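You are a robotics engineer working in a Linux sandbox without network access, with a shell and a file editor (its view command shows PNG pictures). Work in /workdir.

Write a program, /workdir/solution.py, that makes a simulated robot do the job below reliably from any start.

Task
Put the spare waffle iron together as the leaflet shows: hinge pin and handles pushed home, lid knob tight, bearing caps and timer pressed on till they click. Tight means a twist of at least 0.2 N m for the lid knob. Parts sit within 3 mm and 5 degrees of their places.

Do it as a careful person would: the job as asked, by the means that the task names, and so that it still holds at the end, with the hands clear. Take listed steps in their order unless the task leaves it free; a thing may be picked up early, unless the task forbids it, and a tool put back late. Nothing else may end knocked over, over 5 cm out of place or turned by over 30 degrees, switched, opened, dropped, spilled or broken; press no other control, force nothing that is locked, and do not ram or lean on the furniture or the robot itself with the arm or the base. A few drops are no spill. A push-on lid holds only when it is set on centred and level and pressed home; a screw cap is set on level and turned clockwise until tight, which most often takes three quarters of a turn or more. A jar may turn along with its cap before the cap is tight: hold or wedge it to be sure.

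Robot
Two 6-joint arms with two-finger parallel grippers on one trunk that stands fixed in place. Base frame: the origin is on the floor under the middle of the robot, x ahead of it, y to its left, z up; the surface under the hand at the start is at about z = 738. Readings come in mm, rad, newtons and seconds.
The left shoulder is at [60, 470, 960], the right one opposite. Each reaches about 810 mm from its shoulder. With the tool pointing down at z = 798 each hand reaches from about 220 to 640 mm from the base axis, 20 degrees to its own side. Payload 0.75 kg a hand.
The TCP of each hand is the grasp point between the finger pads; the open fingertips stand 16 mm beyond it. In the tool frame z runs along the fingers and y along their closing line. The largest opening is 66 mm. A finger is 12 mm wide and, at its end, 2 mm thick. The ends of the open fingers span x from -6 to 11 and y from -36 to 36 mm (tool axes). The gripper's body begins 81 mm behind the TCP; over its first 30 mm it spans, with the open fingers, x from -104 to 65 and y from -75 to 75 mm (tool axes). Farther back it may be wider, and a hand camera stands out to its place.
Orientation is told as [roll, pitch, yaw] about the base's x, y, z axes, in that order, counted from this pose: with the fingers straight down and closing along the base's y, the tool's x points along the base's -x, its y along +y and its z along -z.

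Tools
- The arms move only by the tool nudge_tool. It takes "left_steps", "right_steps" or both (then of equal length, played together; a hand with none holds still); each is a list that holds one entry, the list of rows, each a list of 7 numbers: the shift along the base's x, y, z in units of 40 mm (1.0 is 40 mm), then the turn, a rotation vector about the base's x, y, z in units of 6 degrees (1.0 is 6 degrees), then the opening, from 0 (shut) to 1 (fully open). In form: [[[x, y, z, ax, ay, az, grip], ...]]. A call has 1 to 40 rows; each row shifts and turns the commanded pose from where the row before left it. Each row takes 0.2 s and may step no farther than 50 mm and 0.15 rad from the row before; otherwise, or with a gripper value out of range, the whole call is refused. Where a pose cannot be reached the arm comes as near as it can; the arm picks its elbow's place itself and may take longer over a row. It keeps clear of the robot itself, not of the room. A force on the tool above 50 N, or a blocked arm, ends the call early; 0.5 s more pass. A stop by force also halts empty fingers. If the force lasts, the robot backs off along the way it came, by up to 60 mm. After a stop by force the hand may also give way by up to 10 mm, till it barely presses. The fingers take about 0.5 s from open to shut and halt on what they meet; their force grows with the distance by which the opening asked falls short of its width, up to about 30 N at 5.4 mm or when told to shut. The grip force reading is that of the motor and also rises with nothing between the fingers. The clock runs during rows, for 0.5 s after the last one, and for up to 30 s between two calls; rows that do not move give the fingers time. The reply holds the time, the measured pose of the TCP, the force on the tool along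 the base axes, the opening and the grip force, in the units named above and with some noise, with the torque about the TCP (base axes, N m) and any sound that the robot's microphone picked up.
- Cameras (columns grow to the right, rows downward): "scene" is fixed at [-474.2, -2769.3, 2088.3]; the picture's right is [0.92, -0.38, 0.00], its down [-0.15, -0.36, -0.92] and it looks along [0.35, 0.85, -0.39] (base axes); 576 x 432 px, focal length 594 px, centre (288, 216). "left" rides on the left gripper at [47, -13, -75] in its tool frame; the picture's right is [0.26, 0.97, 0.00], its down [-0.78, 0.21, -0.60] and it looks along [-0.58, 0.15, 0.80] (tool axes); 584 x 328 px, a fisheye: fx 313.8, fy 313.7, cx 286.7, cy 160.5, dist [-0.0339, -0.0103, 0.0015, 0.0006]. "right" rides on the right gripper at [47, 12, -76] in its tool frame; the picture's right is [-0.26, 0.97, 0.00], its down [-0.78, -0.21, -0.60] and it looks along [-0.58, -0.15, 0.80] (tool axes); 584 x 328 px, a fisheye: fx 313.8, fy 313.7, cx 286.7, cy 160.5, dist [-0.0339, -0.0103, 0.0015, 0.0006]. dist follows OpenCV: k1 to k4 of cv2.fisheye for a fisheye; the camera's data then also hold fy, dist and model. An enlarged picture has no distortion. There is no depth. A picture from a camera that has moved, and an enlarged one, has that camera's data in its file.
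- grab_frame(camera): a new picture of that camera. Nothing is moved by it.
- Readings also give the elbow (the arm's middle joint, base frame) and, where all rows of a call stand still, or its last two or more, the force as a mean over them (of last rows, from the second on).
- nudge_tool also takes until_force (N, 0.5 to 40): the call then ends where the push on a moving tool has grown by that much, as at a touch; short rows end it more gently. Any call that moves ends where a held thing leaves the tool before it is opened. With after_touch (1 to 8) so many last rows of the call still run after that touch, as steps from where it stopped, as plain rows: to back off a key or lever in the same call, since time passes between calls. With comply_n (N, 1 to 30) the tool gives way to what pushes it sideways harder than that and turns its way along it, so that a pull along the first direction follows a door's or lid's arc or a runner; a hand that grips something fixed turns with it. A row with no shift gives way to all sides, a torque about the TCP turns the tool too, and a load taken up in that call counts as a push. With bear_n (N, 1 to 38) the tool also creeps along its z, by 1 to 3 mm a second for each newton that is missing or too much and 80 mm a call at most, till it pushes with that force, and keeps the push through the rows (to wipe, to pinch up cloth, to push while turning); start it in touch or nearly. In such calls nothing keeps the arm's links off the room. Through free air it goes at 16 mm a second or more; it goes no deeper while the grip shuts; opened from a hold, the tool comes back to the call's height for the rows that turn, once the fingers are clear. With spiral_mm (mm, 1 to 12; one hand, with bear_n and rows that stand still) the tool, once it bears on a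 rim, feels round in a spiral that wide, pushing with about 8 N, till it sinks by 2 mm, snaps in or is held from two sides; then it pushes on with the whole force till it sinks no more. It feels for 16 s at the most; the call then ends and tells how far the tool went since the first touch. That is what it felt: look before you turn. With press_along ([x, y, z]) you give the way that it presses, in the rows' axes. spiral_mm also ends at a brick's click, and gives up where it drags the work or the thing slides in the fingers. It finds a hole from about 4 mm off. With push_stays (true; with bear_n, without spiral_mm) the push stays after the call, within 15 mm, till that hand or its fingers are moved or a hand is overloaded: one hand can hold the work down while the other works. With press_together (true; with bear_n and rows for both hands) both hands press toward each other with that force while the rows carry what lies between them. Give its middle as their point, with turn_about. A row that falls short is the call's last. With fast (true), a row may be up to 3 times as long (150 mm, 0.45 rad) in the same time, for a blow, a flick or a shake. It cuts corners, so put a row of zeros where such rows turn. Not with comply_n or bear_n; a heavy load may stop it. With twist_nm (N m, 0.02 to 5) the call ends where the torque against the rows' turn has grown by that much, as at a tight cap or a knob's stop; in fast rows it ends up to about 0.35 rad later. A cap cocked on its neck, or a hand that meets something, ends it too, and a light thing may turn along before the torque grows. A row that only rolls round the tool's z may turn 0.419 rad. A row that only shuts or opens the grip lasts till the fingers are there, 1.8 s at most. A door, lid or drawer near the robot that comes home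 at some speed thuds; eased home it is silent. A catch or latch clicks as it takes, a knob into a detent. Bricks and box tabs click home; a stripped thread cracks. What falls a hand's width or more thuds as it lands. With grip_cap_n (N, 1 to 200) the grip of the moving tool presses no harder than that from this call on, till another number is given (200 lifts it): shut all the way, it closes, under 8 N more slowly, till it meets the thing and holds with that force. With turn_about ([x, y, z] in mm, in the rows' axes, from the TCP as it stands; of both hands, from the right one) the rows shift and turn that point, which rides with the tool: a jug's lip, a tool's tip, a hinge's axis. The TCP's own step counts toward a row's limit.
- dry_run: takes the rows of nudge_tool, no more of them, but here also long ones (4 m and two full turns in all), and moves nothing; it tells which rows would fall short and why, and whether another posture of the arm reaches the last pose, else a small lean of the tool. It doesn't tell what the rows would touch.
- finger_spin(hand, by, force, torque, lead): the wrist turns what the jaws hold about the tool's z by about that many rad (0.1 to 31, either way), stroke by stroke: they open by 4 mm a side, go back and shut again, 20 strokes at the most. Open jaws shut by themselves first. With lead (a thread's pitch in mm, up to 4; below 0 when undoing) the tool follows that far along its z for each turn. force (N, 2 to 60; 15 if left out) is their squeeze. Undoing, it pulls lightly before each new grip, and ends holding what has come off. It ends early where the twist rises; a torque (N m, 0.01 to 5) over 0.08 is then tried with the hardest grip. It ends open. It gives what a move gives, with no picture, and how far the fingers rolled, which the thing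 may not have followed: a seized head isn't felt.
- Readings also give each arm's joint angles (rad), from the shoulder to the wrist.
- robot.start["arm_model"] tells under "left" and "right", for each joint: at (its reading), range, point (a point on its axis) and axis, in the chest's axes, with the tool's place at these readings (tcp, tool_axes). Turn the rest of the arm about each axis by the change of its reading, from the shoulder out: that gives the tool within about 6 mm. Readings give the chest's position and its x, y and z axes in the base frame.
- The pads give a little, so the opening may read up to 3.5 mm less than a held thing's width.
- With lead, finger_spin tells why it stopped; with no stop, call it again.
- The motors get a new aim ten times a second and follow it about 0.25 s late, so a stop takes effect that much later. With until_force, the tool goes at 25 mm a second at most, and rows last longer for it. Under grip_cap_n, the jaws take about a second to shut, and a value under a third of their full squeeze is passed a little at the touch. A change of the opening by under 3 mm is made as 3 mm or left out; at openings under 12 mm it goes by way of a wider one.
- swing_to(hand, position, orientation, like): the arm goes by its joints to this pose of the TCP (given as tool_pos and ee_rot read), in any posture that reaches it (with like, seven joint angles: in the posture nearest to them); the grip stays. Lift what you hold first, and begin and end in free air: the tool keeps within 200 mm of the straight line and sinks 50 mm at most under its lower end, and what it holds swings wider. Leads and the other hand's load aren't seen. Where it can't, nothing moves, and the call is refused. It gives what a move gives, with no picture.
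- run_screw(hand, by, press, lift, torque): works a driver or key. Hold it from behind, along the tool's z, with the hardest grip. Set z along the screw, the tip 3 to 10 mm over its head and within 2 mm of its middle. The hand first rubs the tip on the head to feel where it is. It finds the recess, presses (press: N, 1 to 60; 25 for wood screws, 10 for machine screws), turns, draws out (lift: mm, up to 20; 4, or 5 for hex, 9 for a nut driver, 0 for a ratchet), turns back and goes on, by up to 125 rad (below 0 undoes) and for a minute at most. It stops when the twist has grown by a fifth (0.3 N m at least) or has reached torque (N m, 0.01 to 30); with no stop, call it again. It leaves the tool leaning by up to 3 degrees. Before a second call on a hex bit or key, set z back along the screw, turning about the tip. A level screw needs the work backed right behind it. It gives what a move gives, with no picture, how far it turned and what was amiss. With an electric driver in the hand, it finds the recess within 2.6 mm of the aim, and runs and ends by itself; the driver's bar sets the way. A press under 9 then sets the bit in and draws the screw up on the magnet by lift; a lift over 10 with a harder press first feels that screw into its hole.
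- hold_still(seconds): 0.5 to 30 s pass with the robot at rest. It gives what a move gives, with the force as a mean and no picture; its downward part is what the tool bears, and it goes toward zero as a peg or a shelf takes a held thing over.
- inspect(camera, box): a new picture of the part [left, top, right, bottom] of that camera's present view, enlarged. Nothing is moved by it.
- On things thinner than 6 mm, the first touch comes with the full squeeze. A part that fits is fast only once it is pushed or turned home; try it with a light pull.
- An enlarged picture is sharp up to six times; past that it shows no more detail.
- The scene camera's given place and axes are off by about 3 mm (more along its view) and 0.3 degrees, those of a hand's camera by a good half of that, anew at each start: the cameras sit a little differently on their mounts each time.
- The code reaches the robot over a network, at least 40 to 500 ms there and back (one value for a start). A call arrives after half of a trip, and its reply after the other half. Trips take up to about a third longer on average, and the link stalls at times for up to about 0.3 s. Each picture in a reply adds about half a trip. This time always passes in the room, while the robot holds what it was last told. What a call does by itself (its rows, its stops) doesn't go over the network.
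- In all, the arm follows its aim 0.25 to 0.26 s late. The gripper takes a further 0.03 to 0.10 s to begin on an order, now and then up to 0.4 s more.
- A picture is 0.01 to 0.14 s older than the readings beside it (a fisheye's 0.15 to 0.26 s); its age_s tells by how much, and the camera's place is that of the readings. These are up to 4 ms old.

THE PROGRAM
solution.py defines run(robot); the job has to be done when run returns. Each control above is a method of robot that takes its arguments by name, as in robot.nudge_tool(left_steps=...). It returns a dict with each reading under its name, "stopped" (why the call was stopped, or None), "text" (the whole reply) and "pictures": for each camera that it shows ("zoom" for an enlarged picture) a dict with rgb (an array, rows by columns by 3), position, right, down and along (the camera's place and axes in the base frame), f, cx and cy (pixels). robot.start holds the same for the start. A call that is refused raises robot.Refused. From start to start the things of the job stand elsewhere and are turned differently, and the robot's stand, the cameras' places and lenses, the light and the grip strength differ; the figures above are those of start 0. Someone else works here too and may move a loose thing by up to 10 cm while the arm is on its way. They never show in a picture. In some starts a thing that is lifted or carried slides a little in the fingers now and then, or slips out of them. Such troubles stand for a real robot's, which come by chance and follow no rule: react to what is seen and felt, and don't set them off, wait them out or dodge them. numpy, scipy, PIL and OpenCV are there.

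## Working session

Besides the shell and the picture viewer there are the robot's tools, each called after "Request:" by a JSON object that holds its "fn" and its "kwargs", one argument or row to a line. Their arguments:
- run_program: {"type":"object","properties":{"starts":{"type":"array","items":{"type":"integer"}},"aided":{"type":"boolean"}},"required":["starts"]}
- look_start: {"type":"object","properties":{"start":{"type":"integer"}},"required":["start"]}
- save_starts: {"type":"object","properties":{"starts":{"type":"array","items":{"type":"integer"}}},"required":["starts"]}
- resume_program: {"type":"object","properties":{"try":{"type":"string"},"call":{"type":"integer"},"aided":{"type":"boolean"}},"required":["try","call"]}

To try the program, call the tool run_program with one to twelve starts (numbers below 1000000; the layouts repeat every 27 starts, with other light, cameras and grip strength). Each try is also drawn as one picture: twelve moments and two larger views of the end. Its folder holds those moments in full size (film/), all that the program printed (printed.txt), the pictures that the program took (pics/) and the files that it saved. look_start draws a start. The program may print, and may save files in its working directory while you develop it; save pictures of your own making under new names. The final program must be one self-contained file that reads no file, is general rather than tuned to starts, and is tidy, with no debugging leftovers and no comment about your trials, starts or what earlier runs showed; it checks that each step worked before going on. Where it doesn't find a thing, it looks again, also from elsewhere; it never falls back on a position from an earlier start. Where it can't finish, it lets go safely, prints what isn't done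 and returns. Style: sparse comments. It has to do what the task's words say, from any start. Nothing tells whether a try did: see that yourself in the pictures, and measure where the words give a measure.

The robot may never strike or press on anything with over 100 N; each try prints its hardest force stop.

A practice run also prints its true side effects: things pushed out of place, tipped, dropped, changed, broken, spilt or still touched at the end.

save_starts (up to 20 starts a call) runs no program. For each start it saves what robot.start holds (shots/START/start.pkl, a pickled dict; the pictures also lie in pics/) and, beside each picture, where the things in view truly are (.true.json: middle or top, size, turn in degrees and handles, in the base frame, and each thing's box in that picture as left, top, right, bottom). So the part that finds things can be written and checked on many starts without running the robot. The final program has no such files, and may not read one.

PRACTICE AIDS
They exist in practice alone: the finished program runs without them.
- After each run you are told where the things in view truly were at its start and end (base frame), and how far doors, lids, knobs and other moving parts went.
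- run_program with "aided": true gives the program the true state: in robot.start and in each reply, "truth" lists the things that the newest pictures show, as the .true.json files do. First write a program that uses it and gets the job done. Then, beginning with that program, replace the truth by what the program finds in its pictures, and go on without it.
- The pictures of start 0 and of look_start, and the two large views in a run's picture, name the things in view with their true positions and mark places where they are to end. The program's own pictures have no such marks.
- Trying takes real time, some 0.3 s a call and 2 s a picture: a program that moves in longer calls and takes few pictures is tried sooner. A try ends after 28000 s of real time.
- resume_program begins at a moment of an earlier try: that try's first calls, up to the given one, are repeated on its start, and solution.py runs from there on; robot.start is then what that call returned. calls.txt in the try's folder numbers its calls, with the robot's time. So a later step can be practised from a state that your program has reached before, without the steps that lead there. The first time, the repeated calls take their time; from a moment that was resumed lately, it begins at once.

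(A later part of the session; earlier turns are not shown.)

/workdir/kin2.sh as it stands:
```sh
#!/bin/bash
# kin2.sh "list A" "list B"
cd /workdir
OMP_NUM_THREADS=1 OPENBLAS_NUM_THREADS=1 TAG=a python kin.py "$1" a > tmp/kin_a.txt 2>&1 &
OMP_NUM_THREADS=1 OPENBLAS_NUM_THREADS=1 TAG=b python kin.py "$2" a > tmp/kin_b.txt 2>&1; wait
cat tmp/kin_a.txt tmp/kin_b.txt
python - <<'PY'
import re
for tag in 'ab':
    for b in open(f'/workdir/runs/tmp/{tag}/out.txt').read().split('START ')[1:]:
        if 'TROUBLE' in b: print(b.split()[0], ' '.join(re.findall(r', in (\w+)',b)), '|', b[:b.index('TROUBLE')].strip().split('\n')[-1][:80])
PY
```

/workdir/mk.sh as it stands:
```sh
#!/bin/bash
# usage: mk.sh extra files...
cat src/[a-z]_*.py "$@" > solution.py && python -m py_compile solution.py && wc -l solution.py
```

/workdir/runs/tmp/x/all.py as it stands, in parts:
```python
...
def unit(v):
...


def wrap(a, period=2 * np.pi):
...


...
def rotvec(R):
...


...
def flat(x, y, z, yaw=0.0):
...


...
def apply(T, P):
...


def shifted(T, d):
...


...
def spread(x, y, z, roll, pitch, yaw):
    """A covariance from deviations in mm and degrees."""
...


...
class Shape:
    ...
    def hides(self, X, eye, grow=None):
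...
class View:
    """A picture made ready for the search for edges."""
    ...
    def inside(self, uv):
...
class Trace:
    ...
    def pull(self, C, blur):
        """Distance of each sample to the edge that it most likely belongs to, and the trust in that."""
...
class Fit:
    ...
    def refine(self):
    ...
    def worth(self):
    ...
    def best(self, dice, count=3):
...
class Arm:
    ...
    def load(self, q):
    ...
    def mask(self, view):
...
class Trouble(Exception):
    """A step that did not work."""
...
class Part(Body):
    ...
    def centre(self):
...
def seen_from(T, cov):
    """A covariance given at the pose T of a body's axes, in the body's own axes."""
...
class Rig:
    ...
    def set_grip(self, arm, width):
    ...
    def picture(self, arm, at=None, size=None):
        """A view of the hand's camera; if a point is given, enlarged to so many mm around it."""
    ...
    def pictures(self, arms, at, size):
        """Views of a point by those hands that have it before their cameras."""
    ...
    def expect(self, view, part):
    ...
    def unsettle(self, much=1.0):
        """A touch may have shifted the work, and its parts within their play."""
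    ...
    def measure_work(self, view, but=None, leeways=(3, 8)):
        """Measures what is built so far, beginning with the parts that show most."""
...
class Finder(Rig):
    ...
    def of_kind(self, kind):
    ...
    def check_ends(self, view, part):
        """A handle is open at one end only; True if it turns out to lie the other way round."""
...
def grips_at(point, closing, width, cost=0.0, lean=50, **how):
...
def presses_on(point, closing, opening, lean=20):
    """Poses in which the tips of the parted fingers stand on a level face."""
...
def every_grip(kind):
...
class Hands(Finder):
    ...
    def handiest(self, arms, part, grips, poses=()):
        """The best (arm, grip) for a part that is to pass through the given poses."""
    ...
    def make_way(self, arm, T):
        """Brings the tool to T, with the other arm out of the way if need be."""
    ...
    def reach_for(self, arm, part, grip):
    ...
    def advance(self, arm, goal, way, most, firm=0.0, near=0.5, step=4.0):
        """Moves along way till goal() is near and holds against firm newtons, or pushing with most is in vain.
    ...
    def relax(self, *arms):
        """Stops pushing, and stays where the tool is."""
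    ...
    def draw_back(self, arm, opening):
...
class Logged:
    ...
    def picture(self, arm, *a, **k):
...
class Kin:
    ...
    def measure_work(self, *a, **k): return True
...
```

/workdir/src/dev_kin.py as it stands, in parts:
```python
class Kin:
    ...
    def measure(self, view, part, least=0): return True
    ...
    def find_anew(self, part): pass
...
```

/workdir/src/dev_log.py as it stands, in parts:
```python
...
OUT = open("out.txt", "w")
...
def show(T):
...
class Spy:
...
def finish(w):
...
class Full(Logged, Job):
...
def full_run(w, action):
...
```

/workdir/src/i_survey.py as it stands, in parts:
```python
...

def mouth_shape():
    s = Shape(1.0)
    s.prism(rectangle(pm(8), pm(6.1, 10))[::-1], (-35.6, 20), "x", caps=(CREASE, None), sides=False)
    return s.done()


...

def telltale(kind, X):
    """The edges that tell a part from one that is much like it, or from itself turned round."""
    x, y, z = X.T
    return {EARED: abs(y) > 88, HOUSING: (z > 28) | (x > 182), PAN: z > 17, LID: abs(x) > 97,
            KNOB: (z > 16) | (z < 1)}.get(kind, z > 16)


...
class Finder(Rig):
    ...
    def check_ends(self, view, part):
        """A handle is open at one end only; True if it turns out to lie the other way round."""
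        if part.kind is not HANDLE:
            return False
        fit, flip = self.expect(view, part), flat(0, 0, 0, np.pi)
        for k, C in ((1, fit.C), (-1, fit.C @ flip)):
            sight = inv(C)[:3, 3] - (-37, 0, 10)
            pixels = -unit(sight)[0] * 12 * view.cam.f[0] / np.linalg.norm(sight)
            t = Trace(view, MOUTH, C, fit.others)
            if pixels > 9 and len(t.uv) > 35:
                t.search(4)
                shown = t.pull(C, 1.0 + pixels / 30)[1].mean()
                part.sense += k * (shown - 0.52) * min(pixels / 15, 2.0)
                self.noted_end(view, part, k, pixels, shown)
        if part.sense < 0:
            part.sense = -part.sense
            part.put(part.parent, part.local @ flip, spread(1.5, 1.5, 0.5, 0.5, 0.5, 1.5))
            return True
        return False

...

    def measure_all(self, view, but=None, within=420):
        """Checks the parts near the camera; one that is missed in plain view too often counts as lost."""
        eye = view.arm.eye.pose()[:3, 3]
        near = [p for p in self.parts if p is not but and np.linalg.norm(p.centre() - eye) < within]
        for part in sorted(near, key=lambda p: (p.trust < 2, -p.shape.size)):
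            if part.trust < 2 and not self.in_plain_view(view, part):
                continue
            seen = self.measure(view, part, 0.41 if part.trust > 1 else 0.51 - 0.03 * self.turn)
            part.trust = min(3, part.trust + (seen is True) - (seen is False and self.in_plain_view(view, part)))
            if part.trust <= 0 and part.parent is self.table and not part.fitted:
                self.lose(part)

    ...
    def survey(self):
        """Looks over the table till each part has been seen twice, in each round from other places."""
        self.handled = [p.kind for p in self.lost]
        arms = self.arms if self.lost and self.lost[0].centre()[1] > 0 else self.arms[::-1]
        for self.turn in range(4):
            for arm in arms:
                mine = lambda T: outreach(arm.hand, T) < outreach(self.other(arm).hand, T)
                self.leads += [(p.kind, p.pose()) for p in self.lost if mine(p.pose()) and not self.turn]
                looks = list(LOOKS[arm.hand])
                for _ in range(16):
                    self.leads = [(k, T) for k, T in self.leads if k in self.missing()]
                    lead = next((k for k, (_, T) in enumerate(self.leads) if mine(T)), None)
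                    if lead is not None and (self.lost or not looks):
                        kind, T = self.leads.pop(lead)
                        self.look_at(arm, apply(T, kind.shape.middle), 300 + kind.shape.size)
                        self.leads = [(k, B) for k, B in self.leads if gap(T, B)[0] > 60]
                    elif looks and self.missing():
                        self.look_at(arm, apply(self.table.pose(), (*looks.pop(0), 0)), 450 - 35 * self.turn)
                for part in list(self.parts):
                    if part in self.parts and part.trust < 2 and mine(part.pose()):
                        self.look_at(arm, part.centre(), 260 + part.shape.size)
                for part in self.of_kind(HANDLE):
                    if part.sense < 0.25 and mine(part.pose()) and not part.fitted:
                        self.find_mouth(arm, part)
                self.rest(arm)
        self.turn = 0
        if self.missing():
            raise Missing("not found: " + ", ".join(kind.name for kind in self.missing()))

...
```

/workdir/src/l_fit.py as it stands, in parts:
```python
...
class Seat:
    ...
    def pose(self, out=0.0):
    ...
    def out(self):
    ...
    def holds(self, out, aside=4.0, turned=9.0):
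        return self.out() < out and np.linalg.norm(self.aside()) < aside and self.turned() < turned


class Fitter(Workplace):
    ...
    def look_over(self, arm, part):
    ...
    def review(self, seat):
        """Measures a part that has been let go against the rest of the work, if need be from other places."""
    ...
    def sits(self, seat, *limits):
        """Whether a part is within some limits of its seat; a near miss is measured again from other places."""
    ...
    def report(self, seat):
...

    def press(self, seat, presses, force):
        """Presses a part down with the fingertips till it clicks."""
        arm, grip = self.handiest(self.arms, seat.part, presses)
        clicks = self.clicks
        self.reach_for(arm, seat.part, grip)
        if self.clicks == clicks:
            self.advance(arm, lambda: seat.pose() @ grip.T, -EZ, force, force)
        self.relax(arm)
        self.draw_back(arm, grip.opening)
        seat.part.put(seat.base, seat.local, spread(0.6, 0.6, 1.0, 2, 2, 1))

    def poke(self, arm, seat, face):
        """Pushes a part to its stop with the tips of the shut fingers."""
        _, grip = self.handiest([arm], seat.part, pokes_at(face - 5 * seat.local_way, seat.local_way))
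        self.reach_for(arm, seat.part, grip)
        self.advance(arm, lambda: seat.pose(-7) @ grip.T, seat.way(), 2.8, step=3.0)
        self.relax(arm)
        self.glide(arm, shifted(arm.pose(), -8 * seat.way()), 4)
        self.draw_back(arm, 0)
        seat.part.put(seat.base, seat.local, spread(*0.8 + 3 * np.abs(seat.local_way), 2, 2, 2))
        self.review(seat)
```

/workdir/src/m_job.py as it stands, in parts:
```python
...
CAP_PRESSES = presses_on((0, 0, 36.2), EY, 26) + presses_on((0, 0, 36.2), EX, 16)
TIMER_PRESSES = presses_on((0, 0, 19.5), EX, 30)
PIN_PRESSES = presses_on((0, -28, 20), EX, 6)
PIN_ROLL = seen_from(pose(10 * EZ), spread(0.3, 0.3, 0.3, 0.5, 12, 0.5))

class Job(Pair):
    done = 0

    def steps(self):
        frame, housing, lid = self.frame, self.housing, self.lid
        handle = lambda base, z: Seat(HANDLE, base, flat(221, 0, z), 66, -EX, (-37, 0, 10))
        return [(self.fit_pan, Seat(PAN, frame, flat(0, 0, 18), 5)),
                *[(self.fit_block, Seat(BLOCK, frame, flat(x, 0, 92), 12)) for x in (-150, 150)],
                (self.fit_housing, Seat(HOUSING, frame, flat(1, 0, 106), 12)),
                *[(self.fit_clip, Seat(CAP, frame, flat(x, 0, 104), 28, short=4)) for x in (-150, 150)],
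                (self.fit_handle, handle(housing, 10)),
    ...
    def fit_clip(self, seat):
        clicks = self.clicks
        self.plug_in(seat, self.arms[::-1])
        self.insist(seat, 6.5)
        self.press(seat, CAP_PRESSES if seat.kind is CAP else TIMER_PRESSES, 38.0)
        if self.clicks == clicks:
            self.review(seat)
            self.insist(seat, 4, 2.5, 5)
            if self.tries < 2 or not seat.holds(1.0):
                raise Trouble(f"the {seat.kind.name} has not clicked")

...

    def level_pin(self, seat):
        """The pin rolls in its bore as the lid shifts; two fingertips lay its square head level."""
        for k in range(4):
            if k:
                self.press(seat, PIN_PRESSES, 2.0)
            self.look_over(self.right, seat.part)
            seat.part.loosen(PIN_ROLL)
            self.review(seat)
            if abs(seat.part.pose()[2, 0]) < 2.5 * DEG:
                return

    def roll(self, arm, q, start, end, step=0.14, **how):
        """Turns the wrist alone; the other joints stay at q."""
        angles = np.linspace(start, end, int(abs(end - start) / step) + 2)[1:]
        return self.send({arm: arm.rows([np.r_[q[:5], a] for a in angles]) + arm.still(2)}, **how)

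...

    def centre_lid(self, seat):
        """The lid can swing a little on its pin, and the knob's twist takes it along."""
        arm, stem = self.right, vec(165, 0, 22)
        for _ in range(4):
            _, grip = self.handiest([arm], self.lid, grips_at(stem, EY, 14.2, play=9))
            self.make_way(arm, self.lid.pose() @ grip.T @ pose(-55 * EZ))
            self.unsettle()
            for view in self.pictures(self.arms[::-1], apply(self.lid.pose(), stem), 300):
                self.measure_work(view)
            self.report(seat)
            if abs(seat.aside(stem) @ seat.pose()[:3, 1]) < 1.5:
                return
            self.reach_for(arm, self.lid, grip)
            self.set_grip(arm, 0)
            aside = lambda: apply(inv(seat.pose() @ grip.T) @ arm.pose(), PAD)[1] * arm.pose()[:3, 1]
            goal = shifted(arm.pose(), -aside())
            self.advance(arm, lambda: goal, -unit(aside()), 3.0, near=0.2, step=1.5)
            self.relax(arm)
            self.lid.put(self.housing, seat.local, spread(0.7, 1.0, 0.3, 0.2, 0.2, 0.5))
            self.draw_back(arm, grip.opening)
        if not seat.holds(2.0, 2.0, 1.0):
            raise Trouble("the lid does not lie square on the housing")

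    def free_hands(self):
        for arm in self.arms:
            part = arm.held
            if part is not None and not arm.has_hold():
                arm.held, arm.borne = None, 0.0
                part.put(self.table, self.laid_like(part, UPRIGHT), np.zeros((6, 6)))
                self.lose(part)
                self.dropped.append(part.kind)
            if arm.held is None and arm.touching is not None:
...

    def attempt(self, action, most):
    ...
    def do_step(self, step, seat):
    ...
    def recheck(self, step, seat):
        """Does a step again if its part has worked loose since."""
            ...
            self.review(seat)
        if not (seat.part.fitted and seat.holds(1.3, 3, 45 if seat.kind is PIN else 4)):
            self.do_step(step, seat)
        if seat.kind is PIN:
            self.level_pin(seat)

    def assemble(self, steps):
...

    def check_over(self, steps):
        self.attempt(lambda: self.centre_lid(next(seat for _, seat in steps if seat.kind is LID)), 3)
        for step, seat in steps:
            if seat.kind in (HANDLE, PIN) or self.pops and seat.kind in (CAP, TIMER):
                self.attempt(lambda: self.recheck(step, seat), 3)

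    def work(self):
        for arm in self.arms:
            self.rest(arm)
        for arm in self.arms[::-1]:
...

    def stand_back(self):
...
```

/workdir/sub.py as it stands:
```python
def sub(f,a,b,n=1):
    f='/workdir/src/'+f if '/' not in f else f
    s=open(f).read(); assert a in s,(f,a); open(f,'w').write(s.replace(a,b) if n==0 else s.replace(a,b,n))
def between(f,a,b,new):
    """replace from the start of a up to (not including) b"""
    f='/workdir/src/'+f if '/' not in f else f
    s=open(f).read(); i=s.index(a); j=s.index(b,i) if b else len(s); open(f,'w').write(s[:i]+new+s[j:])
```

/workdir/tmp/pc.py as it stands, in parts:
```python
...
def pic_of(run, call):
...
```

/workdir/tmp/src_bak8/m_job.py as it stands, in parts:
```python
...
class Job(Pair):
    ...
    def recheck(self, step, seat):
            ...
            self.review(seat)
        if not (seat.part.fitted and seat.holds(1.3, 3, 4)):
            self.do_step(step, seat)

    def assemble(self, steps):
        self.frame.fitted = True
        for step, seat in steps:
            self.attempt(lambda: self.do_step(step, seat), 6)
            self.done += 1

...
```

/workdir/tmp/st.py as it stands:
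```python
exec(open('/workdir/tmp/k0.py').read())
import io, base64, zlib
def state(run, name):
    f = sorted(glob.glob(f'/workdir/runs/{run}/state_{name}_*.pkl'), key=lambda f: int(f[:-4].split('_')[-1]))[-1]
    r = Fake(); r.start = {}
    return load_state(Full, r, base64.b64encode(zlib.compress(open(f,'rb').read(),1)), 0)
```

```bash
cd /workdir; cp -r src tmp/src_bak9; cat > tmp/p.py <<'E'
from sub import *
between('i_survey.py','''

def mouth_shape():''','''

def telltale''','''HOLLOW = np.array([(-36.5, y, z) for y in range(-5, 6, 2) for z in range(7, 14)])
RIM = np.array([(-36.8, y, z) for y in pm(10.3) for z in range(3, 18, 2)]
               + [(-36.8, y, z) for y in range(-9, 10, 2) for z in pm(8.2, 10)])
''')
between('i_survey.py','''        """A handle is open at one end only;''','''    def measure_all''','''        """A handle is open, and so dark, at one end only; True if it turns out to lie the other way round."""
        if part.kind is not HANDLE:
            return False
        now = self.expect(view, part)
        fits = [max((Fit(view, part.shape, now.C @ flat(x, 0, 0, yaw), spread(2, 0.5, 0.5, 0.3, 0.3, 1), now.others)
                     .best(self.belief.dice) for x in (0, -7.3)), key=Fit.worth) for yaw in (np.pi, 0)]
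        for k, fit in zip(BOTH, fits):
            part.sense += 1.5 * k * fit.match
            sight = inv(fit.C)[:3, 3] - HOLLOW.mean(0)
            pixels = -unit(sight)[0] * 12 * view.cam.f[0] / np.linalg.norm(sight)
            P = apply(fit.C, np.vstack([HOLLOW, RIM]))
            hidden = any(shape.hides(apply(inv(C), P), inv(C)[:3, 3]).any() for shape, C in now.others)
            if pixels > 9 and view.inside(view.cam.pixels(P)).all() and not hidden:
                u, v = view.cam.pixels(P).round().astype(int).T
                hollow, rim = np.split(view.rgb[v, u].max(1) + 4.0, [len(HOLLOW)])
                part.sense += k * (0.7 - min(1.0, np.percentile(hollow, 25) / np.median(rim))) * min(pixels / 25, 1.5)
                self.noted_end(view, part, k, pixels, np.percentile(hollow, 25) / np.median(rim))
        if part.sense < 0:
            part.sense = -part.sense
            turned = flat((inv(now.C) @ fits[0].C)[0, 3], 0, 0, np.pi)
            part.put(part.parent, part.local @ turned, spread(1.5, 1.5, 0.5, 0.5, 0.5, 1.5))
            return True
        return False

    def noted_end(self, *a):
        pass

''')
sub('i_survey.py','part.sense < 0.25','part.sense < 0.33')
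sub('l_fit.py','np.linalg.norm(self.aside()) < aside and self.turned() < turned','np.linalg.norm(self.aside(self.kind.centre)) < aside and self.turned() < turned')
sub('l_fit.py','''    def press(self, seat, presses, force):
        """Presses a part down with the fingertips till it clicks."""
        arm, grip = self.handiest(self.arms, seat.part, presses)''','''    def press(self, arms, seat, presses, force):
        """Presses a part down with the fingertips till it clicks."""
        arm, grip = self.handiest(arms, seat.part, presses)''')
sub('m_job.py','self.press(seat, CAP_PRESSES','self.press(self.arms, seat, CAP_PRESSES')
between('m_job.py','PIN_PRESSES =','''

class Job''','''PIN_PLAY = seen_from(pose(10 * EZ), spread(0.5, 2.0, 0.6, 1.5, 8, 1.0))
''')
between('m_job.py','    def level_pin','    def roll(','''    def pin_roll(self, seat):
        """The pin rolls freely in its bore; measures how far its square head is from level."""
        pin = seat.part
        self.look_over(self.right, pin)
        self.unsettle()
        view = self.picture(self.right, pin.centre(), PIN.field)
        self.measure_work(view, pin)

        def try_roll(angle):
            pin.put(seat.base, seat.local @ pose(10 * EZ, ry(angle)) @ pose(-10 * EZ), PIN_PLAY)
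            return self.expect(view, pin).best(self.belief.dice).worth()

        try_roll(max(np.arange(-40, 41, 10) * DEG, key=try_roll))
        self.review(seat)
        return wrap(rotvec((inv(seat.pose()) @ pin.pose())[:3, :3])[1], np.pi / 2)

    def level_pin(self, seat):
        """Two fingertips lay the head level; a head that stands on edge is first stroked down at one side."""
        for _ in range(6):
            roll = self.pin_roll(seat)
            if abs(roll) > 2.5 * DEG:
                seat.part.put(seat.base, seat.local, spread(0.3, 0.3, 0.3, 0.3, 0.3, 0.3))
                self.press([self.right], seat, presses_on((0, -28, 20), EX, 6) if abs(roll) < 25 * DEG
                           else presses_on((np.sign(roll) * 14, -32, 12), EX, 0), 2.0)
            elif seat.out() > 1.3:
                self.poke(self.right, seat, vec(0, -45, 10))
            else:
                return
        raise Trouble("the hinge pin does not lie home and level")

''')
between('m_job.py','    def centre_lid','    def free_hands','''    def centre_lid(self, seat, handle):
        """The lid can swing a little on its pin; its handle is brought over the middle of the frame."""
        arm, lid, stem = self.right, self.lid, vec(165, 0, 22)
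        astray = lambda: apply(inv(self.frame.pose()), handle.centre())[1]
        for within in (1.0, 1.2, 1.5, 2.0, 2.5):
            _, grip = self.handiest([arm], lid, grips_at(stem, EY, 14.2, play=9))
            self.make_way(arm, lid.pose() @ grip.T @ pose(-55 * EZ))
            self.unsettle()
            for view in self.pictures(self.arms[::-1], apply(lid.pose(), stem), 300):
                self.measure_work(view)
            self.report(seat)
            if abs(astray()) < within:
                return
            square = lid.local @ flat(-60, 0, 0, -astray() / 281) @ flat(60, 0, 0)
            self.reach_for(arm, lid, grip)
            self.set_grip(arm, 0)
            aside = apply(inv(self.housing.pose() @ square @ grip.T) @ arm.pose(), PAD)[1] * arm.pose()[:3, 1]
            goal = shifted(arm.pose(), -aside)
            self.advance(arm, lambda: goal, -unit(aside), 3.0, near=0.2, step=1.5)
            self.relax(arm)
            lid.put(self.housing, square, spread(0.7, 1.0, 0.3, 0.2, 0.2, 0.5))
            self.draw_back(arm, grip.opening)
        if not self.sits(seat, 2.0, 2.5, 1.5):
            raise Trouble("the lid does not lie square on the housing")

''')
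sub('m_job.py','''seat.holds(1.3, 3, 45 if seat.kind is PIN else 4)):
            self.do_step(step, seat)
        if seat.kind is PIN:
            self.level_pin(seat)
''','''seat.holds(1.3, 3, 4)):
            self.do_step(step, seat)

    def recheck_pin(self, seat):
        if not seat.part.fitted:
            self.do_step(self.fit_pin, seat)
        self.level_pin(seat)
''')
between('m_job.py','    def check_over','    def work','''    def check_over(self, steps):
        for step, seat in steps:
            if seat.kind is HANDLE or self.pops and seat.kind in (CAP, TIMER):
                self.attempt(lambda: self.recheck(step, seat), 3)
        last = {seat.kind: seat for _, seat in steps}
        self.attempt(lambda: self.centre_lid(last[LID], last[HANDLE].part), 3)
        self.attempt(lambda: self.recheck_pin(last[PIN]), 2)

''')
E
PYTHONPATH=. python tmp/p.py; ./mk.sh; awk '/attempt done=4/{f=1} /attempt done=6/{f=0} f' runs/049_start25/out.txt | grep -E "REPORT|^####|TROUBLE|LOST|== take|held|!!|adv.*F[123][0-9]" | cut -c1-150 | head -60
```

```text
3511 solution.py
#### attempt done=4 bearing cap c577 t1028 cpu156
== take bearing cap right c577 r 577 tilt 20 slant 0
   held w47.8 (0.4 -0.0 -0.5 | -0.0 1.0 0.1)
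   REPORT c618 bearing cap vs seat (-0.2 0.2 4.2 | 0.2 -0.7 0.2) truth [408.0, 19.0, 872.0] z[854.0, 890.0] yaw -96.0 tilt 0
   REPORT c624 bearing cap vs seat (0.7 0.3 1.3 | 0.2 -0.8 0.1) truth [409.0, 19.0, 869.0] z[851.0, 887.0] yaw -96.0 tilt 0
   !! call 636 nudge_tool {'heard': 'snap'}
#### attempt done=5 bearing cap c640 t1138 cpu163
== take bearing cap right c640 r 348 tilt 0 slant 0
   held w47.8 (-0.1 -0.1 -1.0 | -0.3 0.6 -0.2)
   REPORT c673 bearing cap vs seat (0.1 0.5 1.2 | 0.2 -0.9 -0.4) truth [378.0, -279.0, 867.0] z[849.0, 886.0] yaw -96.0 tilt 0
   REPORT c679 bearing cap vs seat (0.6 0.4 0.6 | 1.3 -1.0 -1.3) truth [378.0, -279.0, 867.0] z[849.0, 885.0] yaw -96.0 tilt 0
      adv c691 r F13.3 left 0.7 off (-0.6 -0.2 0.7 | 0.0 0.0 0.1) w15.8 f[-3. -1. 22.] dq[ 0.1  2.2  0.6 -0.2 -0.2  0.1]
      adv c692 r F19.9 left 0.6 off (-0.7 -0.2 0.6 | -0.1 0.1 0.1) w15.8 f[-8. -5. 26.] dq[ 0.1  2.8  1.1 -0.1 -0.2  0. ]
      adv c693 r F28.9 left 0.5 off (-0.6 -0.0 0.5 | -0.1 0.2 0.1) w15.8 f[-4. -3. 35.] dq[ 0.1  3.5  1.7 -0.1 -0.2  0.1]
      adv c694 r F38.0 left 0.2 off (-0.6 0.1 0.2 | -0.1 0.2 0.1) w15.8 f[-6. -4. 41.] dq[ 0.1  4.2  2.3 -0.2  0.   0.1]
   REPORT c700 bearing cap vs seat (-0.3 -0.0 0.6 | -1.1 -0.2 -0.4) truth [378.0, -279.0, 867.0] z[849.0, 885.0] yaw -96.0 tilt 0
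TROUBLE c700 Trouble('the bearing cap has not clicked') | <lambda> do_step fit_clip
   REPORT c704 bearing cap vs seat (-0.5 -0.2 0.7 | -0.9 -0.0 -0.4) truth [378.0, -279.0, 867.0] z[849.0, 885.0] yaw -96.0 tilt 0
      adv c715 r F13.3 left 1.1 off (1.1 -0.5 1.1 | 0.0 -0.3 0.1) w16.1 f[ 3. -0. 24.] dq[ 0.6  2.1  1.4 -0.   0.   0.3]
      adv c716 r F19.9 left 1.0 off (1.2 -0.5 1.0 | 0.1 -0.3 0.0) w16.1 f[ 3.  1. 29.] dq[0.7 2.6 1.8 0.1 0.2 0.4]
      adv c717 r F28.9 left 0.8 off (1.0 -0.5 0.8 | 0.1 -0.1 0.0) w15.6 f[ 3. -1. 34.] dq[0.7 3.2 2.5 0.1 0.2 0.5]
      adv c718 r F38.0 left 0.7 off (0.9 -0.7 0.7 | 0.1 -0.1 0.0) w15.6 f[13.  6. 43.] dq[0.7 3.5 3.  0.1 0.3 0.5]
   REPORT c724 bearing cap vs seat (-0.3 -0.0 0.6 | -1.1 -0.3 -0.4) truth [378.0, -279.0, 867.0] z[849.0, 885.0] yaw -96.0 tilt 0
TROUBLE c724 Trouble('the bearing cap has not clicked') | <lambda> do_step fit_clip
   REPORT c728 bearing cap vs seat (-0.5 -0.1 0.7 | -0.8 -0.0 -0.4) truth [378.0, -279.0, 867.0] z[849.0, 885.0] yaw -96.0 tilt 0
      adv c741 r F13.3 left 1.0 off (0.0 0.6 1.0 | -0.0 -0.2 -0.1) w16.3 f[-5. -3. 23.] dq[ 0.1  2.1  1.2 -0.  -0.4 -0.1]
      adv c742 r F19.9 left 0.9 off (0.1 0.7 0.9 | 0.2 -0.2 -0.1) w16.1 f[ 4.  3. 32.] dq[ 0.3  2.7  1.8 -0.2 -0.2  0.2]
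      adv c743 r F28.9 left 0.4 off (-0.1 0.6 0.4 | -0.0 -0.2 0.0) w15.8 f[ 6.  4. 40.] dq[ 0.1  3.4  2.4 -0.2  0.1 -0. ]
      adv c744 r F38.0 left 0.1 off (-0.1 0.5 0.1 | 0.1 -0.2 0.0) w15.6 f[ 5.  4. 46.] dq[ 0.2  4.2  2.9 -0.1  0.4  0.2]
   REPORT c750 bearing cap vs seat (-0.1 0.1 0.6 | -1.2 -0.1 -0.4) truth [378.0, -279.0, 867.0] z[849.0, 885.0] yaw -96.0 tilt 0
```

```bash
cd /workdir; for d in runs/04[3-9]_*; do [ -f $d/out.txt ] && grep -q "done=13" $d/out.txt && echo "$(basename $d) $(awk '/^#### attempt/{s=$3} /heard/{match($0,/heard.: .[a-z, ]*/); printf "%s:%s ", substr(s,6), substr($0,RSTART+9,RLENGTH-9)}' $d/out.txt)"; done; awk '/attempt done=5/{f=1} /REPORT c679/{f=0} f' runs/049_start25/out.txt | grep -E "adv|bearing cap" | cut -c1-150 | tail -22; rm -f tmp/a.png; ls runs/049_start25/v0[67]*.jpg | sed 's/.*v//;s/.jpg//' | tr '\n' ' '
```

```text
043_start0 4:snap 5:snap 12:snap 
043_start2 4:snap 5:snap 12:snap 
044_start1 4:snap 5:snap 12:snap 
044_start10 4:snap 5:snap 9:pop 12:snap 14:snap 
044_start12 4:snap 5:snap 9:pop 12:snap 14:snap 
044_start19 4:snap 5:snap 12:snap 
044_start22 4:snap 5:snap 12:snap 
044_start6 4:snap 5:snap 12:snap 
044_start7 4:snap 5:snap 12:snap 
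044_start9 4:snap 5:snap 12:snap 
046_start11 4:snap 5:snap 12:snap 
046_start13 4:snap 5:snap 12:snap 
046_start14 4:snap 5:snap 12:snap 
046_start15 4:snap 5:snap 12:snap 
046_start17 4:snap 5:snap 12:snap 
046_start18 4:snap 5:snap 12:snap 
046_start19 4:snap 5:snap 12:snap 
046_start3 4:snap 5:snap 12:snap 
046_start4 4:snap 5:snap 12:snap 
046_start5 4:snap 5:snap 12:snap 
049_start16 4:snap 5:snap 12:snap 
049_start20 4:snap 5:snap 12:snap 
049_start21 4:snap 5:snap 12:snap 
049_start23 4:snap 5:snap 12:snap 
049_start24 4:snap 5:snap 12:snap 
049_start25 4:snap 12:snap 
049_start26 4:snap 5:snap 12:snap 
049_start28 4:snap 5:snap 12:snap 
049_start29 4:snap 5:snap 12:snap 
049_start33 4:snap 5:snap 12:snap 
049_start34 4:snap 5:snap 12:snap 
049_start8 4:snap 5:snap 12:snap 
      adv c648 r F0.0 left 2.2 off (1.5 -0.3 2.2 | -0.2 -0.5 -0.1) w62.9 f[ 2. -2.  4.] dq[ 0.3  0.5  0.7 -0.3 -0.1  0.3]
      adv c649 r F0.0 left 0.0 off (-0.0 0.8 0.0 | -0.0 -0.3 -0.1) w62.9 f[ 2. -1.  4.] dq[ 0.2  0.5  0.6 -0.5 -0.1  0.5]
    v652 r bearing cap   ok  m0.79 n167 s 2.6 d(1.1 -0.1 1.8 | -0.3 -0.4 0.2) err [-13.2   -5.82   0.86] -0.5
    v656 r bearing cap   ok  m0.84 n196 s 1.4 d(-0.2 -0.1 -1.0 | 0.0 0.7 -0.1) err [-6.92 -6.18  1.68] -1.2
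    v656 r bearing cap   ok  m0.76 n 59 s 3.9 d(0.2 -1.1 0.2 | 0.4 1.0 0.9) err [-0.58 -6.03  0.79] -0.1
    v657 l bearing cap   ok  m0.82 n264 s 1.2 d(-0.5 0.1 0.5 | -0.1 0.3 0.2) err [-6.78 -5.82  1.56] -1.1
    v662 r bearing cap   ok  m0.64 n187 s 5.9 d(0.6 -0.2 -1.1 | -0.1 -0.8 0.3) err [-6.25 -6.6   3.49] -0.8
    v662 r bearing cap   ok  m0.59 n 15 s 3.5 d(0.1 -0.2 -0.1 | -0.2 0.1 0.2) err [-0.59 -6.15  0.83] 0.0
    v663 l bearing cap   BAD m0.38 n267 s 1.9 d(-0.5 0.1 -0.1 | 0.2 0.3 -0.1) err [-6.21 -6.49  3.6 ] -0.8
      adv c665 r F0.0 left 7.3 off (-0.4 -0.8 7.3 | 0.3 -0.0 0.1) w47.8 f[5. 3. 4.] dq[0.3 0.3 0.2 0.  0.1 0.2]
      adv c666 r F0.0 left 3.1 off (0.5 -1.0 3.1 | 0.1 0.0 0.1) w47.8 f[-2. -3.  3.] dq[ 0.5  0.7  0.  -0.2 -0.1  0.5]
      adv c667 r F0.0 left -1.6 off (-0.0 -1.0 -1.6 | -0.1 0.2 0.1) w47.8 f[-0. -1.  3.] dq[ 0.5  0.5  0.5 -0.1 -0.4  0.4]
      adv c668 r F0.0 left 11.5 off (-0.4 -1.2 11.5 | -0.0 0.1 0.1) w47.8 f[ 2. -1.  4.] dq[ 0.4  0.7  0.3 -0.  -0.1  0.4]
      adv c669 r F0.0 left 7.3 off (-0.4 -1.3 7.3 | -0.1 0.2 0.1) w47.8 f[0. 1. 4.] dq[ 0.5  0.7  0.4 -0.  -0.5  0.4]
      adv c670 r F0.0 left 1.8 off (0.0 -0.6 1.8 | -0.2 0.3 0.2) w47.8 f[1. 1. 5.] dq[ 0.4  0.5  0.5  0.1 -0.4  0.5]
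      adv c671 r F0.0 left 0.2 off (0.6 -0.3 0.2 | -0.1 0.1 0.1) w47.8 f[ 1. -0. 11.] dq[ 0.5  0.7  0.7  0.2 -0.6  0.4]
    v672 r bearing cap   ok  m0.84 n148 s 6.1 d(0.3 0.3 -3.2 | 0.5 -1.5 -0.6) err [-6.4  -6.95  1.18] -1.2
    v673 l bearing cap   ok  m0.82 n206 s14.4 d(-0.9 -0.7 -1.3 | -0.4 1.4 0.0) err [-6.61 -6.35  1.55] -1.1
   REPORT c673 bearing cap vs seat (0.1 0.5 1.2 | 0.2 -0.9 -0.4) truth [378.0, -279.0, 867.0] z[849.0, 886.0] yaw -96.0 tilt 0
    v678 r bearing cap   ok  m0.69 n 40 s 2.6 d(0.2 -0.4 -0.1 | -0.1 0.0 0.4) err [-0.5  -6.21  0.98] 0.3
    v678 r bearing cap   ok  m0.80 n172 s 3.1 d(1.0 0.8 0.5 | 1.9 -1.5 -1.9) err [-6.45 -7.04  0.74] -2.7
    v679 l bearing cap   ok  m0.78 n246 s12.0 d(-0.6 -0.1 0.2 | -0.8 0.9 1.3) err [-6.55 -6.78  0.98] -2.0
0601 0602 0617 0618 0623 0624 0627 0642 0652 0656 0657 0662 0663 0672 0673 0678 0679 0681 0699 0700 0702 0703 0704 0706 0723 0724 0726 0727 0728 0730 0749 0750 0752 0759 0761 0773 0775 0782 0785 0786 0789 0790 
```

```bash
cd /workdir; sed -n 669,675p runs/049_start25/calls.txt; cat > solution.py <<'E'
import numpy as np
def run(robot):
    out = open('out.txt', 'w')
    def say(*a): print(*a, file=out, flush=True)
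    def brief(r):
        return {k: v for k, v in r.items() if not k.startswith(('left', 'chest')) and k not in ('text', 'pictures', 'truth', 'right_elbow', 'right_joint angles', 'right_moment', 'right_ee_rot', 'arm_model')}
    def caps():
        r = robot.grab_frame(camera='left')
        say('PIC', r['text'][:300].replace('\n', ' / '))
        say([t for t in r['truth'] if t['name'] in ('bearing cap',)], [(t['foot_top_z'], t['tilt']) for t in r['truth'] if 'frame' in t['name']])
    say(brief(robot.start))
    caps()
    say(brief(robot.hold_still(seconds=0.5)))
    for k in range(5):
        say(brief(robot.nudge_tool(right_steps=[[[0, 0, 0.04, 0, 0, 0, 0]] * 2 + [[0] * 7] * 2])))
        caps()
E
```

```text
669 1190.2 s nudge_tool
670 1191.6 s nudge_tool
671 1192.8 s nudge_tool
672 1193.0 s grab_frame
673 1193.6 s inspect
674 1195.0 s nudge_tool
675 1196.7 s nudge_tool
```

Request:
{"fn": "resume_program", "kwargs": {
  "try": "049_start25",
  "call": 671,
  "aided": true
}}

```text
start 25: the program ran to its end; ended at 1202 s after 12 calls; force stops 0; side effects: iron keeper1 is still touched; picture: runs/050_start25/film.png
truly, at the start (base frame, mm): waffle iron frame middle [619.0, -230.0, 797.0], turned -92.0 degrees; drip pan middle [689.0, -692.0, 761.0], turned 6.0 degrees; bearing block middle [559.0, 180.0, 765.0], turned -174.0 degrees; bearing block middle [453.0, -147.0, 765.0], turned -77.0 degrees; iron housing middle [397.0, 122.0, 770.0], turned -95.0 degrees; eared waffle grid middle [651.0, 49.0, 758.0], turned -93.0 degrees; bossed waffle grid middle [734.0, 281.0, 774.0], turned 121.0 degrees; iron lid middle [373.0, -629.0, 768.0], turned -95.0 degrees; hinge pin middle [329.0, -317.0, 755.0], turned 128.0 degrees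; iron handle middle [422.0, -311.0, 755.0], turned 120.0 degrees; iron handle middle [506.0, -720.0, 755.0], turned -92.0 degrees; bearing cap middle [386.0, -159.0, 763.0], turned -112.0 degrees; bearing cap middle [305.0, -216.0, 763.0], turned 163.0 degrees; lid knob middle [365.0, -221.0, 756.0], turned -153.0 degrees; clip-on timer middle [618.0, -463.0, 755.0], turned 82.0 degrees
truly, at the end (base frame, mm): waffle iron frame middle [391.0, -129.0, 798.0], turned -97.0 degrees; drip pan middle [390.0, -129.0, 780.0], turned -97.0 degrees; bearing block middle [408.0, 20.0, 857.0], turned 83.0 degrees; bearing block middle [373.0, -278.0, 859.0], turned -97.0 degrees; iron housing middle [386.0, -170.0, 877.0], turned -97.0 degrees; eared waffle grid middle [651.0, 49.0, 758.0], turned -93.0 degrees; bossed waffle grid middle [734.0, 281.0, 774.0], turned 121.0 degrees; iron lid middle [373.0, -629.0, 768.0], turned -95.0 degrees; hinge pin middle [547.0, -524.0, 755.0], turned 90.0 degrees; iron handle middle [530.0, -472.0, 755.0], turned -2.0 degrees; iron handle middle [506.0, -720.0, 755.0], turned -92.0 degrees; bearing cap middle [408.0, 20.0, 868.0], turned -97.0 degrees; bearing cap middle [373.0, -278.0, 869.0], turned -97.0 degrees; lid knob middle [420.0, -748.0, 756.0], turned 140.0 degrees; clip-on timer middle [618.0, -463.0, 755.0], turned 82.0 degrees
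```

```bash
cd /workdir; cut -c1-420 runs/050_start25/out.txt | sed -E "s/'box': \[[^]]*\]//g" | grep -v "^PIC" | head -14; grep PIC runs/050_start25/out.txt | head -1
```

```text
{'stopped': None, 'time': 1192.8, 'right_tool_pos': [376.9, -267.1, 885.7], 'right_contact_force': [1.1, -1.3, 11.3], 'right_gripper_width': 47.8, 'right_grasp_force': 32.8, "right joints allow a turn about the tool's z of": [3.84, -2.094]}
[{'name': 'bearing cap', 'centre': [408.0, 19.0, 867.0], 'size': [31.0, 49.0, 36.0], 'yaw': -96.0, 'tilt': 0, 'foot_top_z': [849.0, 885.0]}, {'name': 'bearing cap', 'centre': [378.0, -279.0, 868.0], 'size': [31.0, 49.0, 36.0], 'yaw': -96.0, 'tilt': 0, 'foot_top_z': [850.0, 887.0]}] [([745.0, 849.0], 0)]
{'stopped': None, 'time': 1194.2, 'right_tool_pos': [376.6, -267.4, 884.8], 'right_contact_force': [0.5, -0.9, 9.5], 'right_mean force': [1.33, 0.47, 10.24], 'right_gripper_width': 47.8, 'right_grasp_force': 33.3, 'heard': 'snap'}
{'stopped': None, 'time': 1195.6, 'right_tool_pos': [376.4, -267.4, 884.9], 'right_contact_force': [-1.0, -0.3, 3.3], 'right_mean force': [-0.34, -0.47, 2.6], 'right_gripper_width': 47.8, 'right_grasp_force': 32.8, "right joints allow a turn about the tool's z of": [3.84, -2.094]}
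[{'name': 'bearing cap', 'centre': [408.0, 19.0, 867.0], 'size': [31.0, 49.0, 36.0], 'yaw': -96.0, 'tilt': 0, 'foot_top_z': [849.0, 885.0]}, {'name': 'bearing cap', 'centre': [378.0, -279.0, 867.0], 'size': [31.0, 49.0, 36.0], 'yaw': -96.0, 'tilt': 0, 'foot_top_z': [849.0, 886.0]}] [([745.0, 849.0], 0)]
{'stopped': None, 'time': 1197.2, 'right_tool_pos': [376.4, -267.4, 885.0], 'right_contact_force': [1.8, -0.2, -2.1], 'right_mean force': [1.51, 0.16, -1.74], 'right_gripper_width': 47.8, 'right_grasp_force': 33.1, "right joints allow a turn about the tool's z of": [3.84, -2.094]}
[{'name': 'bearing cap', 'centre': [408.0, 19.0, 867.0], 'size': [31.0, 49.0, 36.0], 'yaw': -96.0, 'tilt': 0, 'foot_top_z': [849.0, 885.0]}, {'name': 'bearing cap', 'centre': [378.0, -279.0, 867.0], 'size': [31.0, 49.0, 36.0], 'yaw': -96.0, 'tilt': 0, 'foot_top_z': [849.0, 886.0]}] [([745.0, 849.0], 0)]
{'stopped': None, 'time': 1198.8, 'right_tool_pos': [376.2, -267.4, 885.2], 'right_contact_force': [4.8, 2.7, -12.3], 'right_mean force': [4.56, 2.66, -10.99], 'right_gripper_width': 47.8, 'right_grasp_force': 33.6, "right joints allow a turn about the tool's z of": [3.84, -2.094]}
[{'name': 'bearing cap', 'centre': [408.0, 19.0, 867.0], 'size': [31.0, 49.0, 36.0], 'yaw': -96.0, 'tilt': 0, 'foot_top_z': [849.0, 885.0]}, {'name': 'bearing cap', 'centre': [378.0, -279.0, 868.0], 'size': [31.0, 49.0, 36.0], 'yaw': -96.0, 'tilt': 0, 'foot_top_z': [850.0, 886.0]}] [([745.0, 849.0], 0)]
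{'stopped': None, 'time': 1200.4, 'right_tool_pos': [372.4, -266.8, 885.2], 'right_contact_force': [-1.3, 1.3, -16.5], 'right_mean force': [-0.92, 1.12, -17.11], 'right_gripper_width': 47.8, 'right_grasp_force': 32.7, "right joints allow a turn about the tool's z of": [3.84, -2.094]}
[{'name': 'bearing cap', 'centre': [408.0, 19.0, 867.0], 'size': [31.0, 49.0, 36.0], 'yaw': -97.0, 'tilt': 0, 'foot_top_z': [849.0, 886.0]}, {'name': 'bearing cap', 'centre': [374.0, -279.0, 868.0], 'size': [31.0, 49.0, 36.0], 'yaw': -97.0, 'tilt': 0, 'foot_top_z': [850.0, 886.0]}] [([745.0, 849.0], 0)]
{'stopped': None, 'time': 1202.0, 'right_tool_pos': [371.7, -266.0, 886.6], 'right_contact_force': [0.9, 2.5, -18.0], 'right_mean force': [-0.63, 2.12, -19.03], 'right_gripper_width': 47.8, 'right_grasp_force': 32.6, "right joints allow a turn about the tool's z of": [3.84, -2.094]}
[{'name': 'bearing cap', 'centre': [408.0, 20.0, 868.0], 'size': [31.0, 49.0, 36.0], 'yaw': -97.0, 'tilt': 0, 'foot_top_z': [850.0, 886.0]}, {'name': 'bearing cap', 'centre': [373.0, -278.0, 869.0], 'size': [31.0, 49.0, 36.0], 'yaw': -97.0, 'tilt': 0, 'foot_top_z': [851.0, 887.0]}] [([745.0, 851.0], 0)]
PIC taken
```

```bash
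cd /workdir; cat > tmp/p.py <<'E'
from sub import *
sub('l_fit.py','''    def poke(self, arm, seat, face):''','''    def holds_fast(self, seat):
        """Tries a part with a light pull."""
        arm, grip = self.handiest(self.arms, seat.part, every_grip(seat.kind))
        self.reach_for(arm, seat.part, grip)
        self.set_grip(arm, 0)
        goal, pops = shifted(arm.pose(), 5 * EZ), self.pops
        short = self.advance(arm, lambda: goal, EZ, 1.0, step=2.0)
        self.relax(arm)
        self.draw_back(arm, grip.opening)
        return short > 2.5 and self.pops == pops

    def poke(self, arm, seat, face):''')
sub('m_job.py','if self.tries < 2 or not seat.holds(1.0):','if not (self.tries and self.holds_fast(seat)):')
E
PYTHONPATH=. python tmp/p.py; cat > exp18.py <<'E'

def run(robot):
    import traceback
    w = Full(Spy(robot)); w.moves = []
    full_run(w, w.work)
    if w.done < 14 or w.robot.n > 1400: return
    try:
        seat = [s for s in w.seats if s.kind is PIN][0]; pin = seat.part; arm = w.right
        def truth():
            w.robot.grab_frame(camera='scene')
            say('TRUTH c%d' % w.robot.n, [(t['tilt'], t['foot_top_z']) for k, T, t in w.robot.truth if k is PIN], 'est', show(inv(seat.pose()) @ pin.pose()))
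        if w.robot.n % 3:
            k = (-1, 1)[w.robot.n % 2]
            _, grip = w.handiest([arm], pin, presses_on((k * 8, -32, 20), EX, 0))
            w.reach_for(arm, pin, grip)
            w.advance(arm, lambda: seat.pose(-5) @ grip.T, -EZ, 2.0, step=2); w.relax(arm); w.draw_back(arm, 0)
            say('ROLLED', k); truth(); w.level_pin(seat); truth()
        else:
            for s in w.seats:
                if s.kind in (CAP, TIMER):
                    ok = w.holds_fast(s); say('TRUTH pull', s.kind.name, ok)
                    if not ok: w.attempt(lambda: w.do_step(w.fit_clip, s), 3)
        w.stand_back()
    except Exception:
        traceback.print_exc(file=OUT)
    finish(w)
E
./kin2.sh "[3]" "[16]" 2>&1 | tail -8 | cut -c1-200; ./mk.sh src/dev_log.py exp18.py
```

```text
    t = self.trace(140)
  File "all.py", line 773, in trace
    return Trace(self.view, self.shape, self.C, self.others, most)
  File "all.py", line 478, in __init__
    seen &= (P[:, 2] > 15) & view.inside(view.cam.pixels(P))
                             ^^^^^^^^^^^
AttributeError: type object 'V' has no attribute 'inside'
16 attempt do_step do_step fit_bossed reach_across take take lift slide_nearer |      put r 624 tilt 40 effort 11.7
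3725 solution.py
```

```bash
cd /workdir; cat kin2.sh; cat src/dev_kin.py | cut -c1-220
```

```text
#!/bin/bash
# kin2.sh "list A" "list B"
cd /workdir
OMP_NUM_THREADS=1 OPENBLAS_NUM_THREADS=1 TAG=a python kin.py "$1" a > tmp/kin_a.txt 2>&1 &
OMP_NUM_THREADS=1 OPENBLAS_NUM_THREADS=1 TAG=b python kin.py "$2" a > tmp/kin_b.txt 2>&1; wait
cat tmp/kin_a.txt tmp/kin_b.txt
python - <<'PY'
import re
for tag in 'ab':
    for b in open(f'/workdir/runs/tmp/{tag}/out.txt').read().split('START ')[1:]:
        if 'TROUBLE' in b: print(b.split()[0], ' '.join(re.findall(r', in (\w+)',b)), '|', b[:b.index('TROUBLE')].strip().split('\n')[-1][:80])
PY

class Kin:
    """kinematic stand-in: arms go exactly where planned, pictures always agree"""
    def send(self, plans, **how):
        for arm in plans:
            arm.q = arm.last.copy()
            arm.width = 66 * arm.grip if arm.grip > 0 or getattr(arm, 'meets', None) is None else arm.meets
        self.calls += 1
        return True
    calls = pics = 0
    def get_in_step(self, arm): pass
    def picture(self, arm, *a):
        self.pics += 1
        return type('V', (), dict(arm=arm))
    def measure(self, view, part, least=0): return True
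    def measure_work(self, *a, **k): return True
    def measure_all(self, *a, **k): pass
    def troubled(self, t):
        import traceback; say('TROUBLE', t); traceback.print_exc(file=OUT); print('   trouble', self.doing, t)
    def press(self, *a):
        super().press(*a); self.clicks += 1
    def move_large(self, part, *a):
        print(' mv', part.kind.name[:3], end=''); super().move_large(part, *a)
    def find_anew(self, part): pass
    def stroke(self, *a): return True
    def draw_nearer(self, part):
        was = part.pose(); super().draw_nearer(part); print('   drag', part.kind.name, gap(was, part.pose())[0].round())
    def poke(self, *a): super().poke(*a)
    def fit_handle(self, seat):
        super().fit_handle(seat); self.poke(self.right, seat, vec(37, 0, 12))
    def do_step(self, step, seat):
        self.doing = seat.kind.name; say(' step', seat.kind.name); super().do_step(step, seat)
    doing = 'table'
    def calibrate_mount(self, arm): pass
    def study_by_both(self, *a): pass
    def bring_by_both(self, seat, lead):
        plan = self.plan_both(seat, seat.part.pose())
        if plan:
            for arm, g in zip(self.arms, plan[1:]): arm.meets = g.width
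            print('   both', seat.kind.name[:5], seat.part.pose()[:2, 3].round(), round(yaw_of(seat.part.pose()) / DEG), '%.1f' % plan[0], *[(int(apply(g.T, PAD)[0]), round(np.arccos(-g.T[2, 2] * .99999) / DEG), round(Ro
        super().bring_by_both(seat, lead)
    def grasp(self, arm, part, grip):
        arm.meets = grip.width
        super().grasp(arm, part, grip)
    def take(self, arm, part, grip):
        T = part.pose() @ grip.T
        say('  take', part.kind.name, arm.hand, 'r %.0f tilt %.0f slant %.0f' % (np.linalg.norm((T[:3, 3] - shoulder(arm.hand))[:2]), np.arccos(-T[2, 2] * .99999) / DEG, grip.slant / DEG))
        super().take(arm, part, grip)
    def let_go(self, arm, base, local, cov):
        T = arm.pose()
        say('     put', 'r %.0f tilt %.0f effort %.1f' % (np.linalg.norm((T[:3, 3] - shoulder(arm.hand))[:2]), np.arccos(-T[2, 2] * .99999) / DEG, arm.effort(arm.q, arm.held.kind.weight)))
        super().let_go(arm, base, local, cov)
for _name in ('learn',): pass
```

```bash
cd /workdir; python - <<'E'
s=open('src/dev_kin.py').read()
s=s.replace("    def find_anew(self, part): pass\n","""    def find_anew(self, part): pass
    rolls = 0
    def pin_roll(self, seat):
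        self.look_over(self.right, seat.part); self.rolls += 1
        return (0.7, -0.7, 0.1, 0)[self.rolls - 1]
    def fit_clip(self, seat):
        super().fit_clip(seat); self.holds_fast(seat)
""")
open('src/dev_kin.py','w').write(s)
E
./kin2.sh "[3]" "[16]" 2>&1 | tail -8 | cut -c1-200
cat > tmp/t1.py <<'E'
exec(open('/workdir/tmp/pc.py').read()); exec(open('/workdir/tmp/st.py').read().split('\n',1)[1])
run='049_start24'
w=state(run,'s14'); M=pickle.load(open(f'/workdir/runs/{run}/moves.pkl','rb'))
def at(call):
    for arm in w.arms: arm.q=[m for m in M if m['n']<call and m['hand']==arm.hand][-1]['q']; arm.width=66
calls={'right':1251,'left':1252}; at(1251)
def picture(arm,*a):
    v=View(pic_of(run,calls[arm.hand])); v.arm=arm; arm.mask(v); return v
w.picture=picture; w.look_over=lambda *a:True
seat=[s for s in w.seats if s.kind is PIN][0]
print(w.pin_roll(seat)/DEG, show(inv(seat.pose())@seat.part.pose()), seat.out())
run='049_start26'
w=state(run,'table'); M=pickle.load(open(f'/workdir/runs/{run}/moves.pkl','rb'))
for c in (145,142,41):
    at(c); calls={'right':c}; v=picture(w.right)
    for p in w.of_kind(HANDLE):
        if w.measure(v,p): print(c,p.sense,w.check_ends(v,p),p.sense,w.measure(v,p),w.expect(v,p).refine().match)
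E
python tmp/t1.py
```

```text
 mv hou   both housi [404. 275.] -121 1.0 (-116, 20, 32, 10.0) (232, 20, 14, 10.1)   both eared [404. 145.] -50 2.8 (-64, 40, 18, 10.7) (0, 20, 7, 10.6)3 15 ok calls 770 pics 214 cpu 81 [ 399.87 -130.
 mv hou   both housi [421. 281.] -125 0.9 (-116, 20, 32, 9.9) (232, 20, 14, 10.4)   both eared [391. 143.] -54 3.0 (-64, 30, 17, 11.0) (0, 30, 5, 10.3)   trouble bossed grid the bossed grid is too far
16 15 ok calls 780 pics 214 cpu 70 [ 378.05 -130.  ]
16 attempt do_step do_step fit_bossed reach_across take take lift slide_nearer |      put r 624 tilt 40 effort 11.7
-36.25753721827741 (5.3 -0.4 2.6 | 0.3 -36.3 0.2) 0.42330450416083776
145 0.2753207712107807 True 0.5589039047037396 True 0.8299180594963558
142 0.44339568402186114 False 0.9928359535444327 True 0.833571929327775
41 0.9928359535444327 False 0.9668117452007847 True 0.8739078674025509
41 0.5589039047037396 False 0.9149450704568357 True 0.8670767364027511
```

```bash
cd /workdir; cat > tmp/p.py <<'E'
from sub import *
sub('m_job.py','presses_on((np.sign(roll) * 14, -32, 12), EX, 0)','presses_on((np.sign(roll) * 3.8, -34, 6), EX, 30)')
E
PYTHONPATH=. python tmp/p.py; ./kin2.sh "[5]" "[19]" 2>&1 | tail -8 | rev | cut -c1-100 | rev; ./mk.sh src/dev_log.py exp18.py
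```

```text
3725 solution.py
bash: rev: command not found
bash: rev: command not found
```

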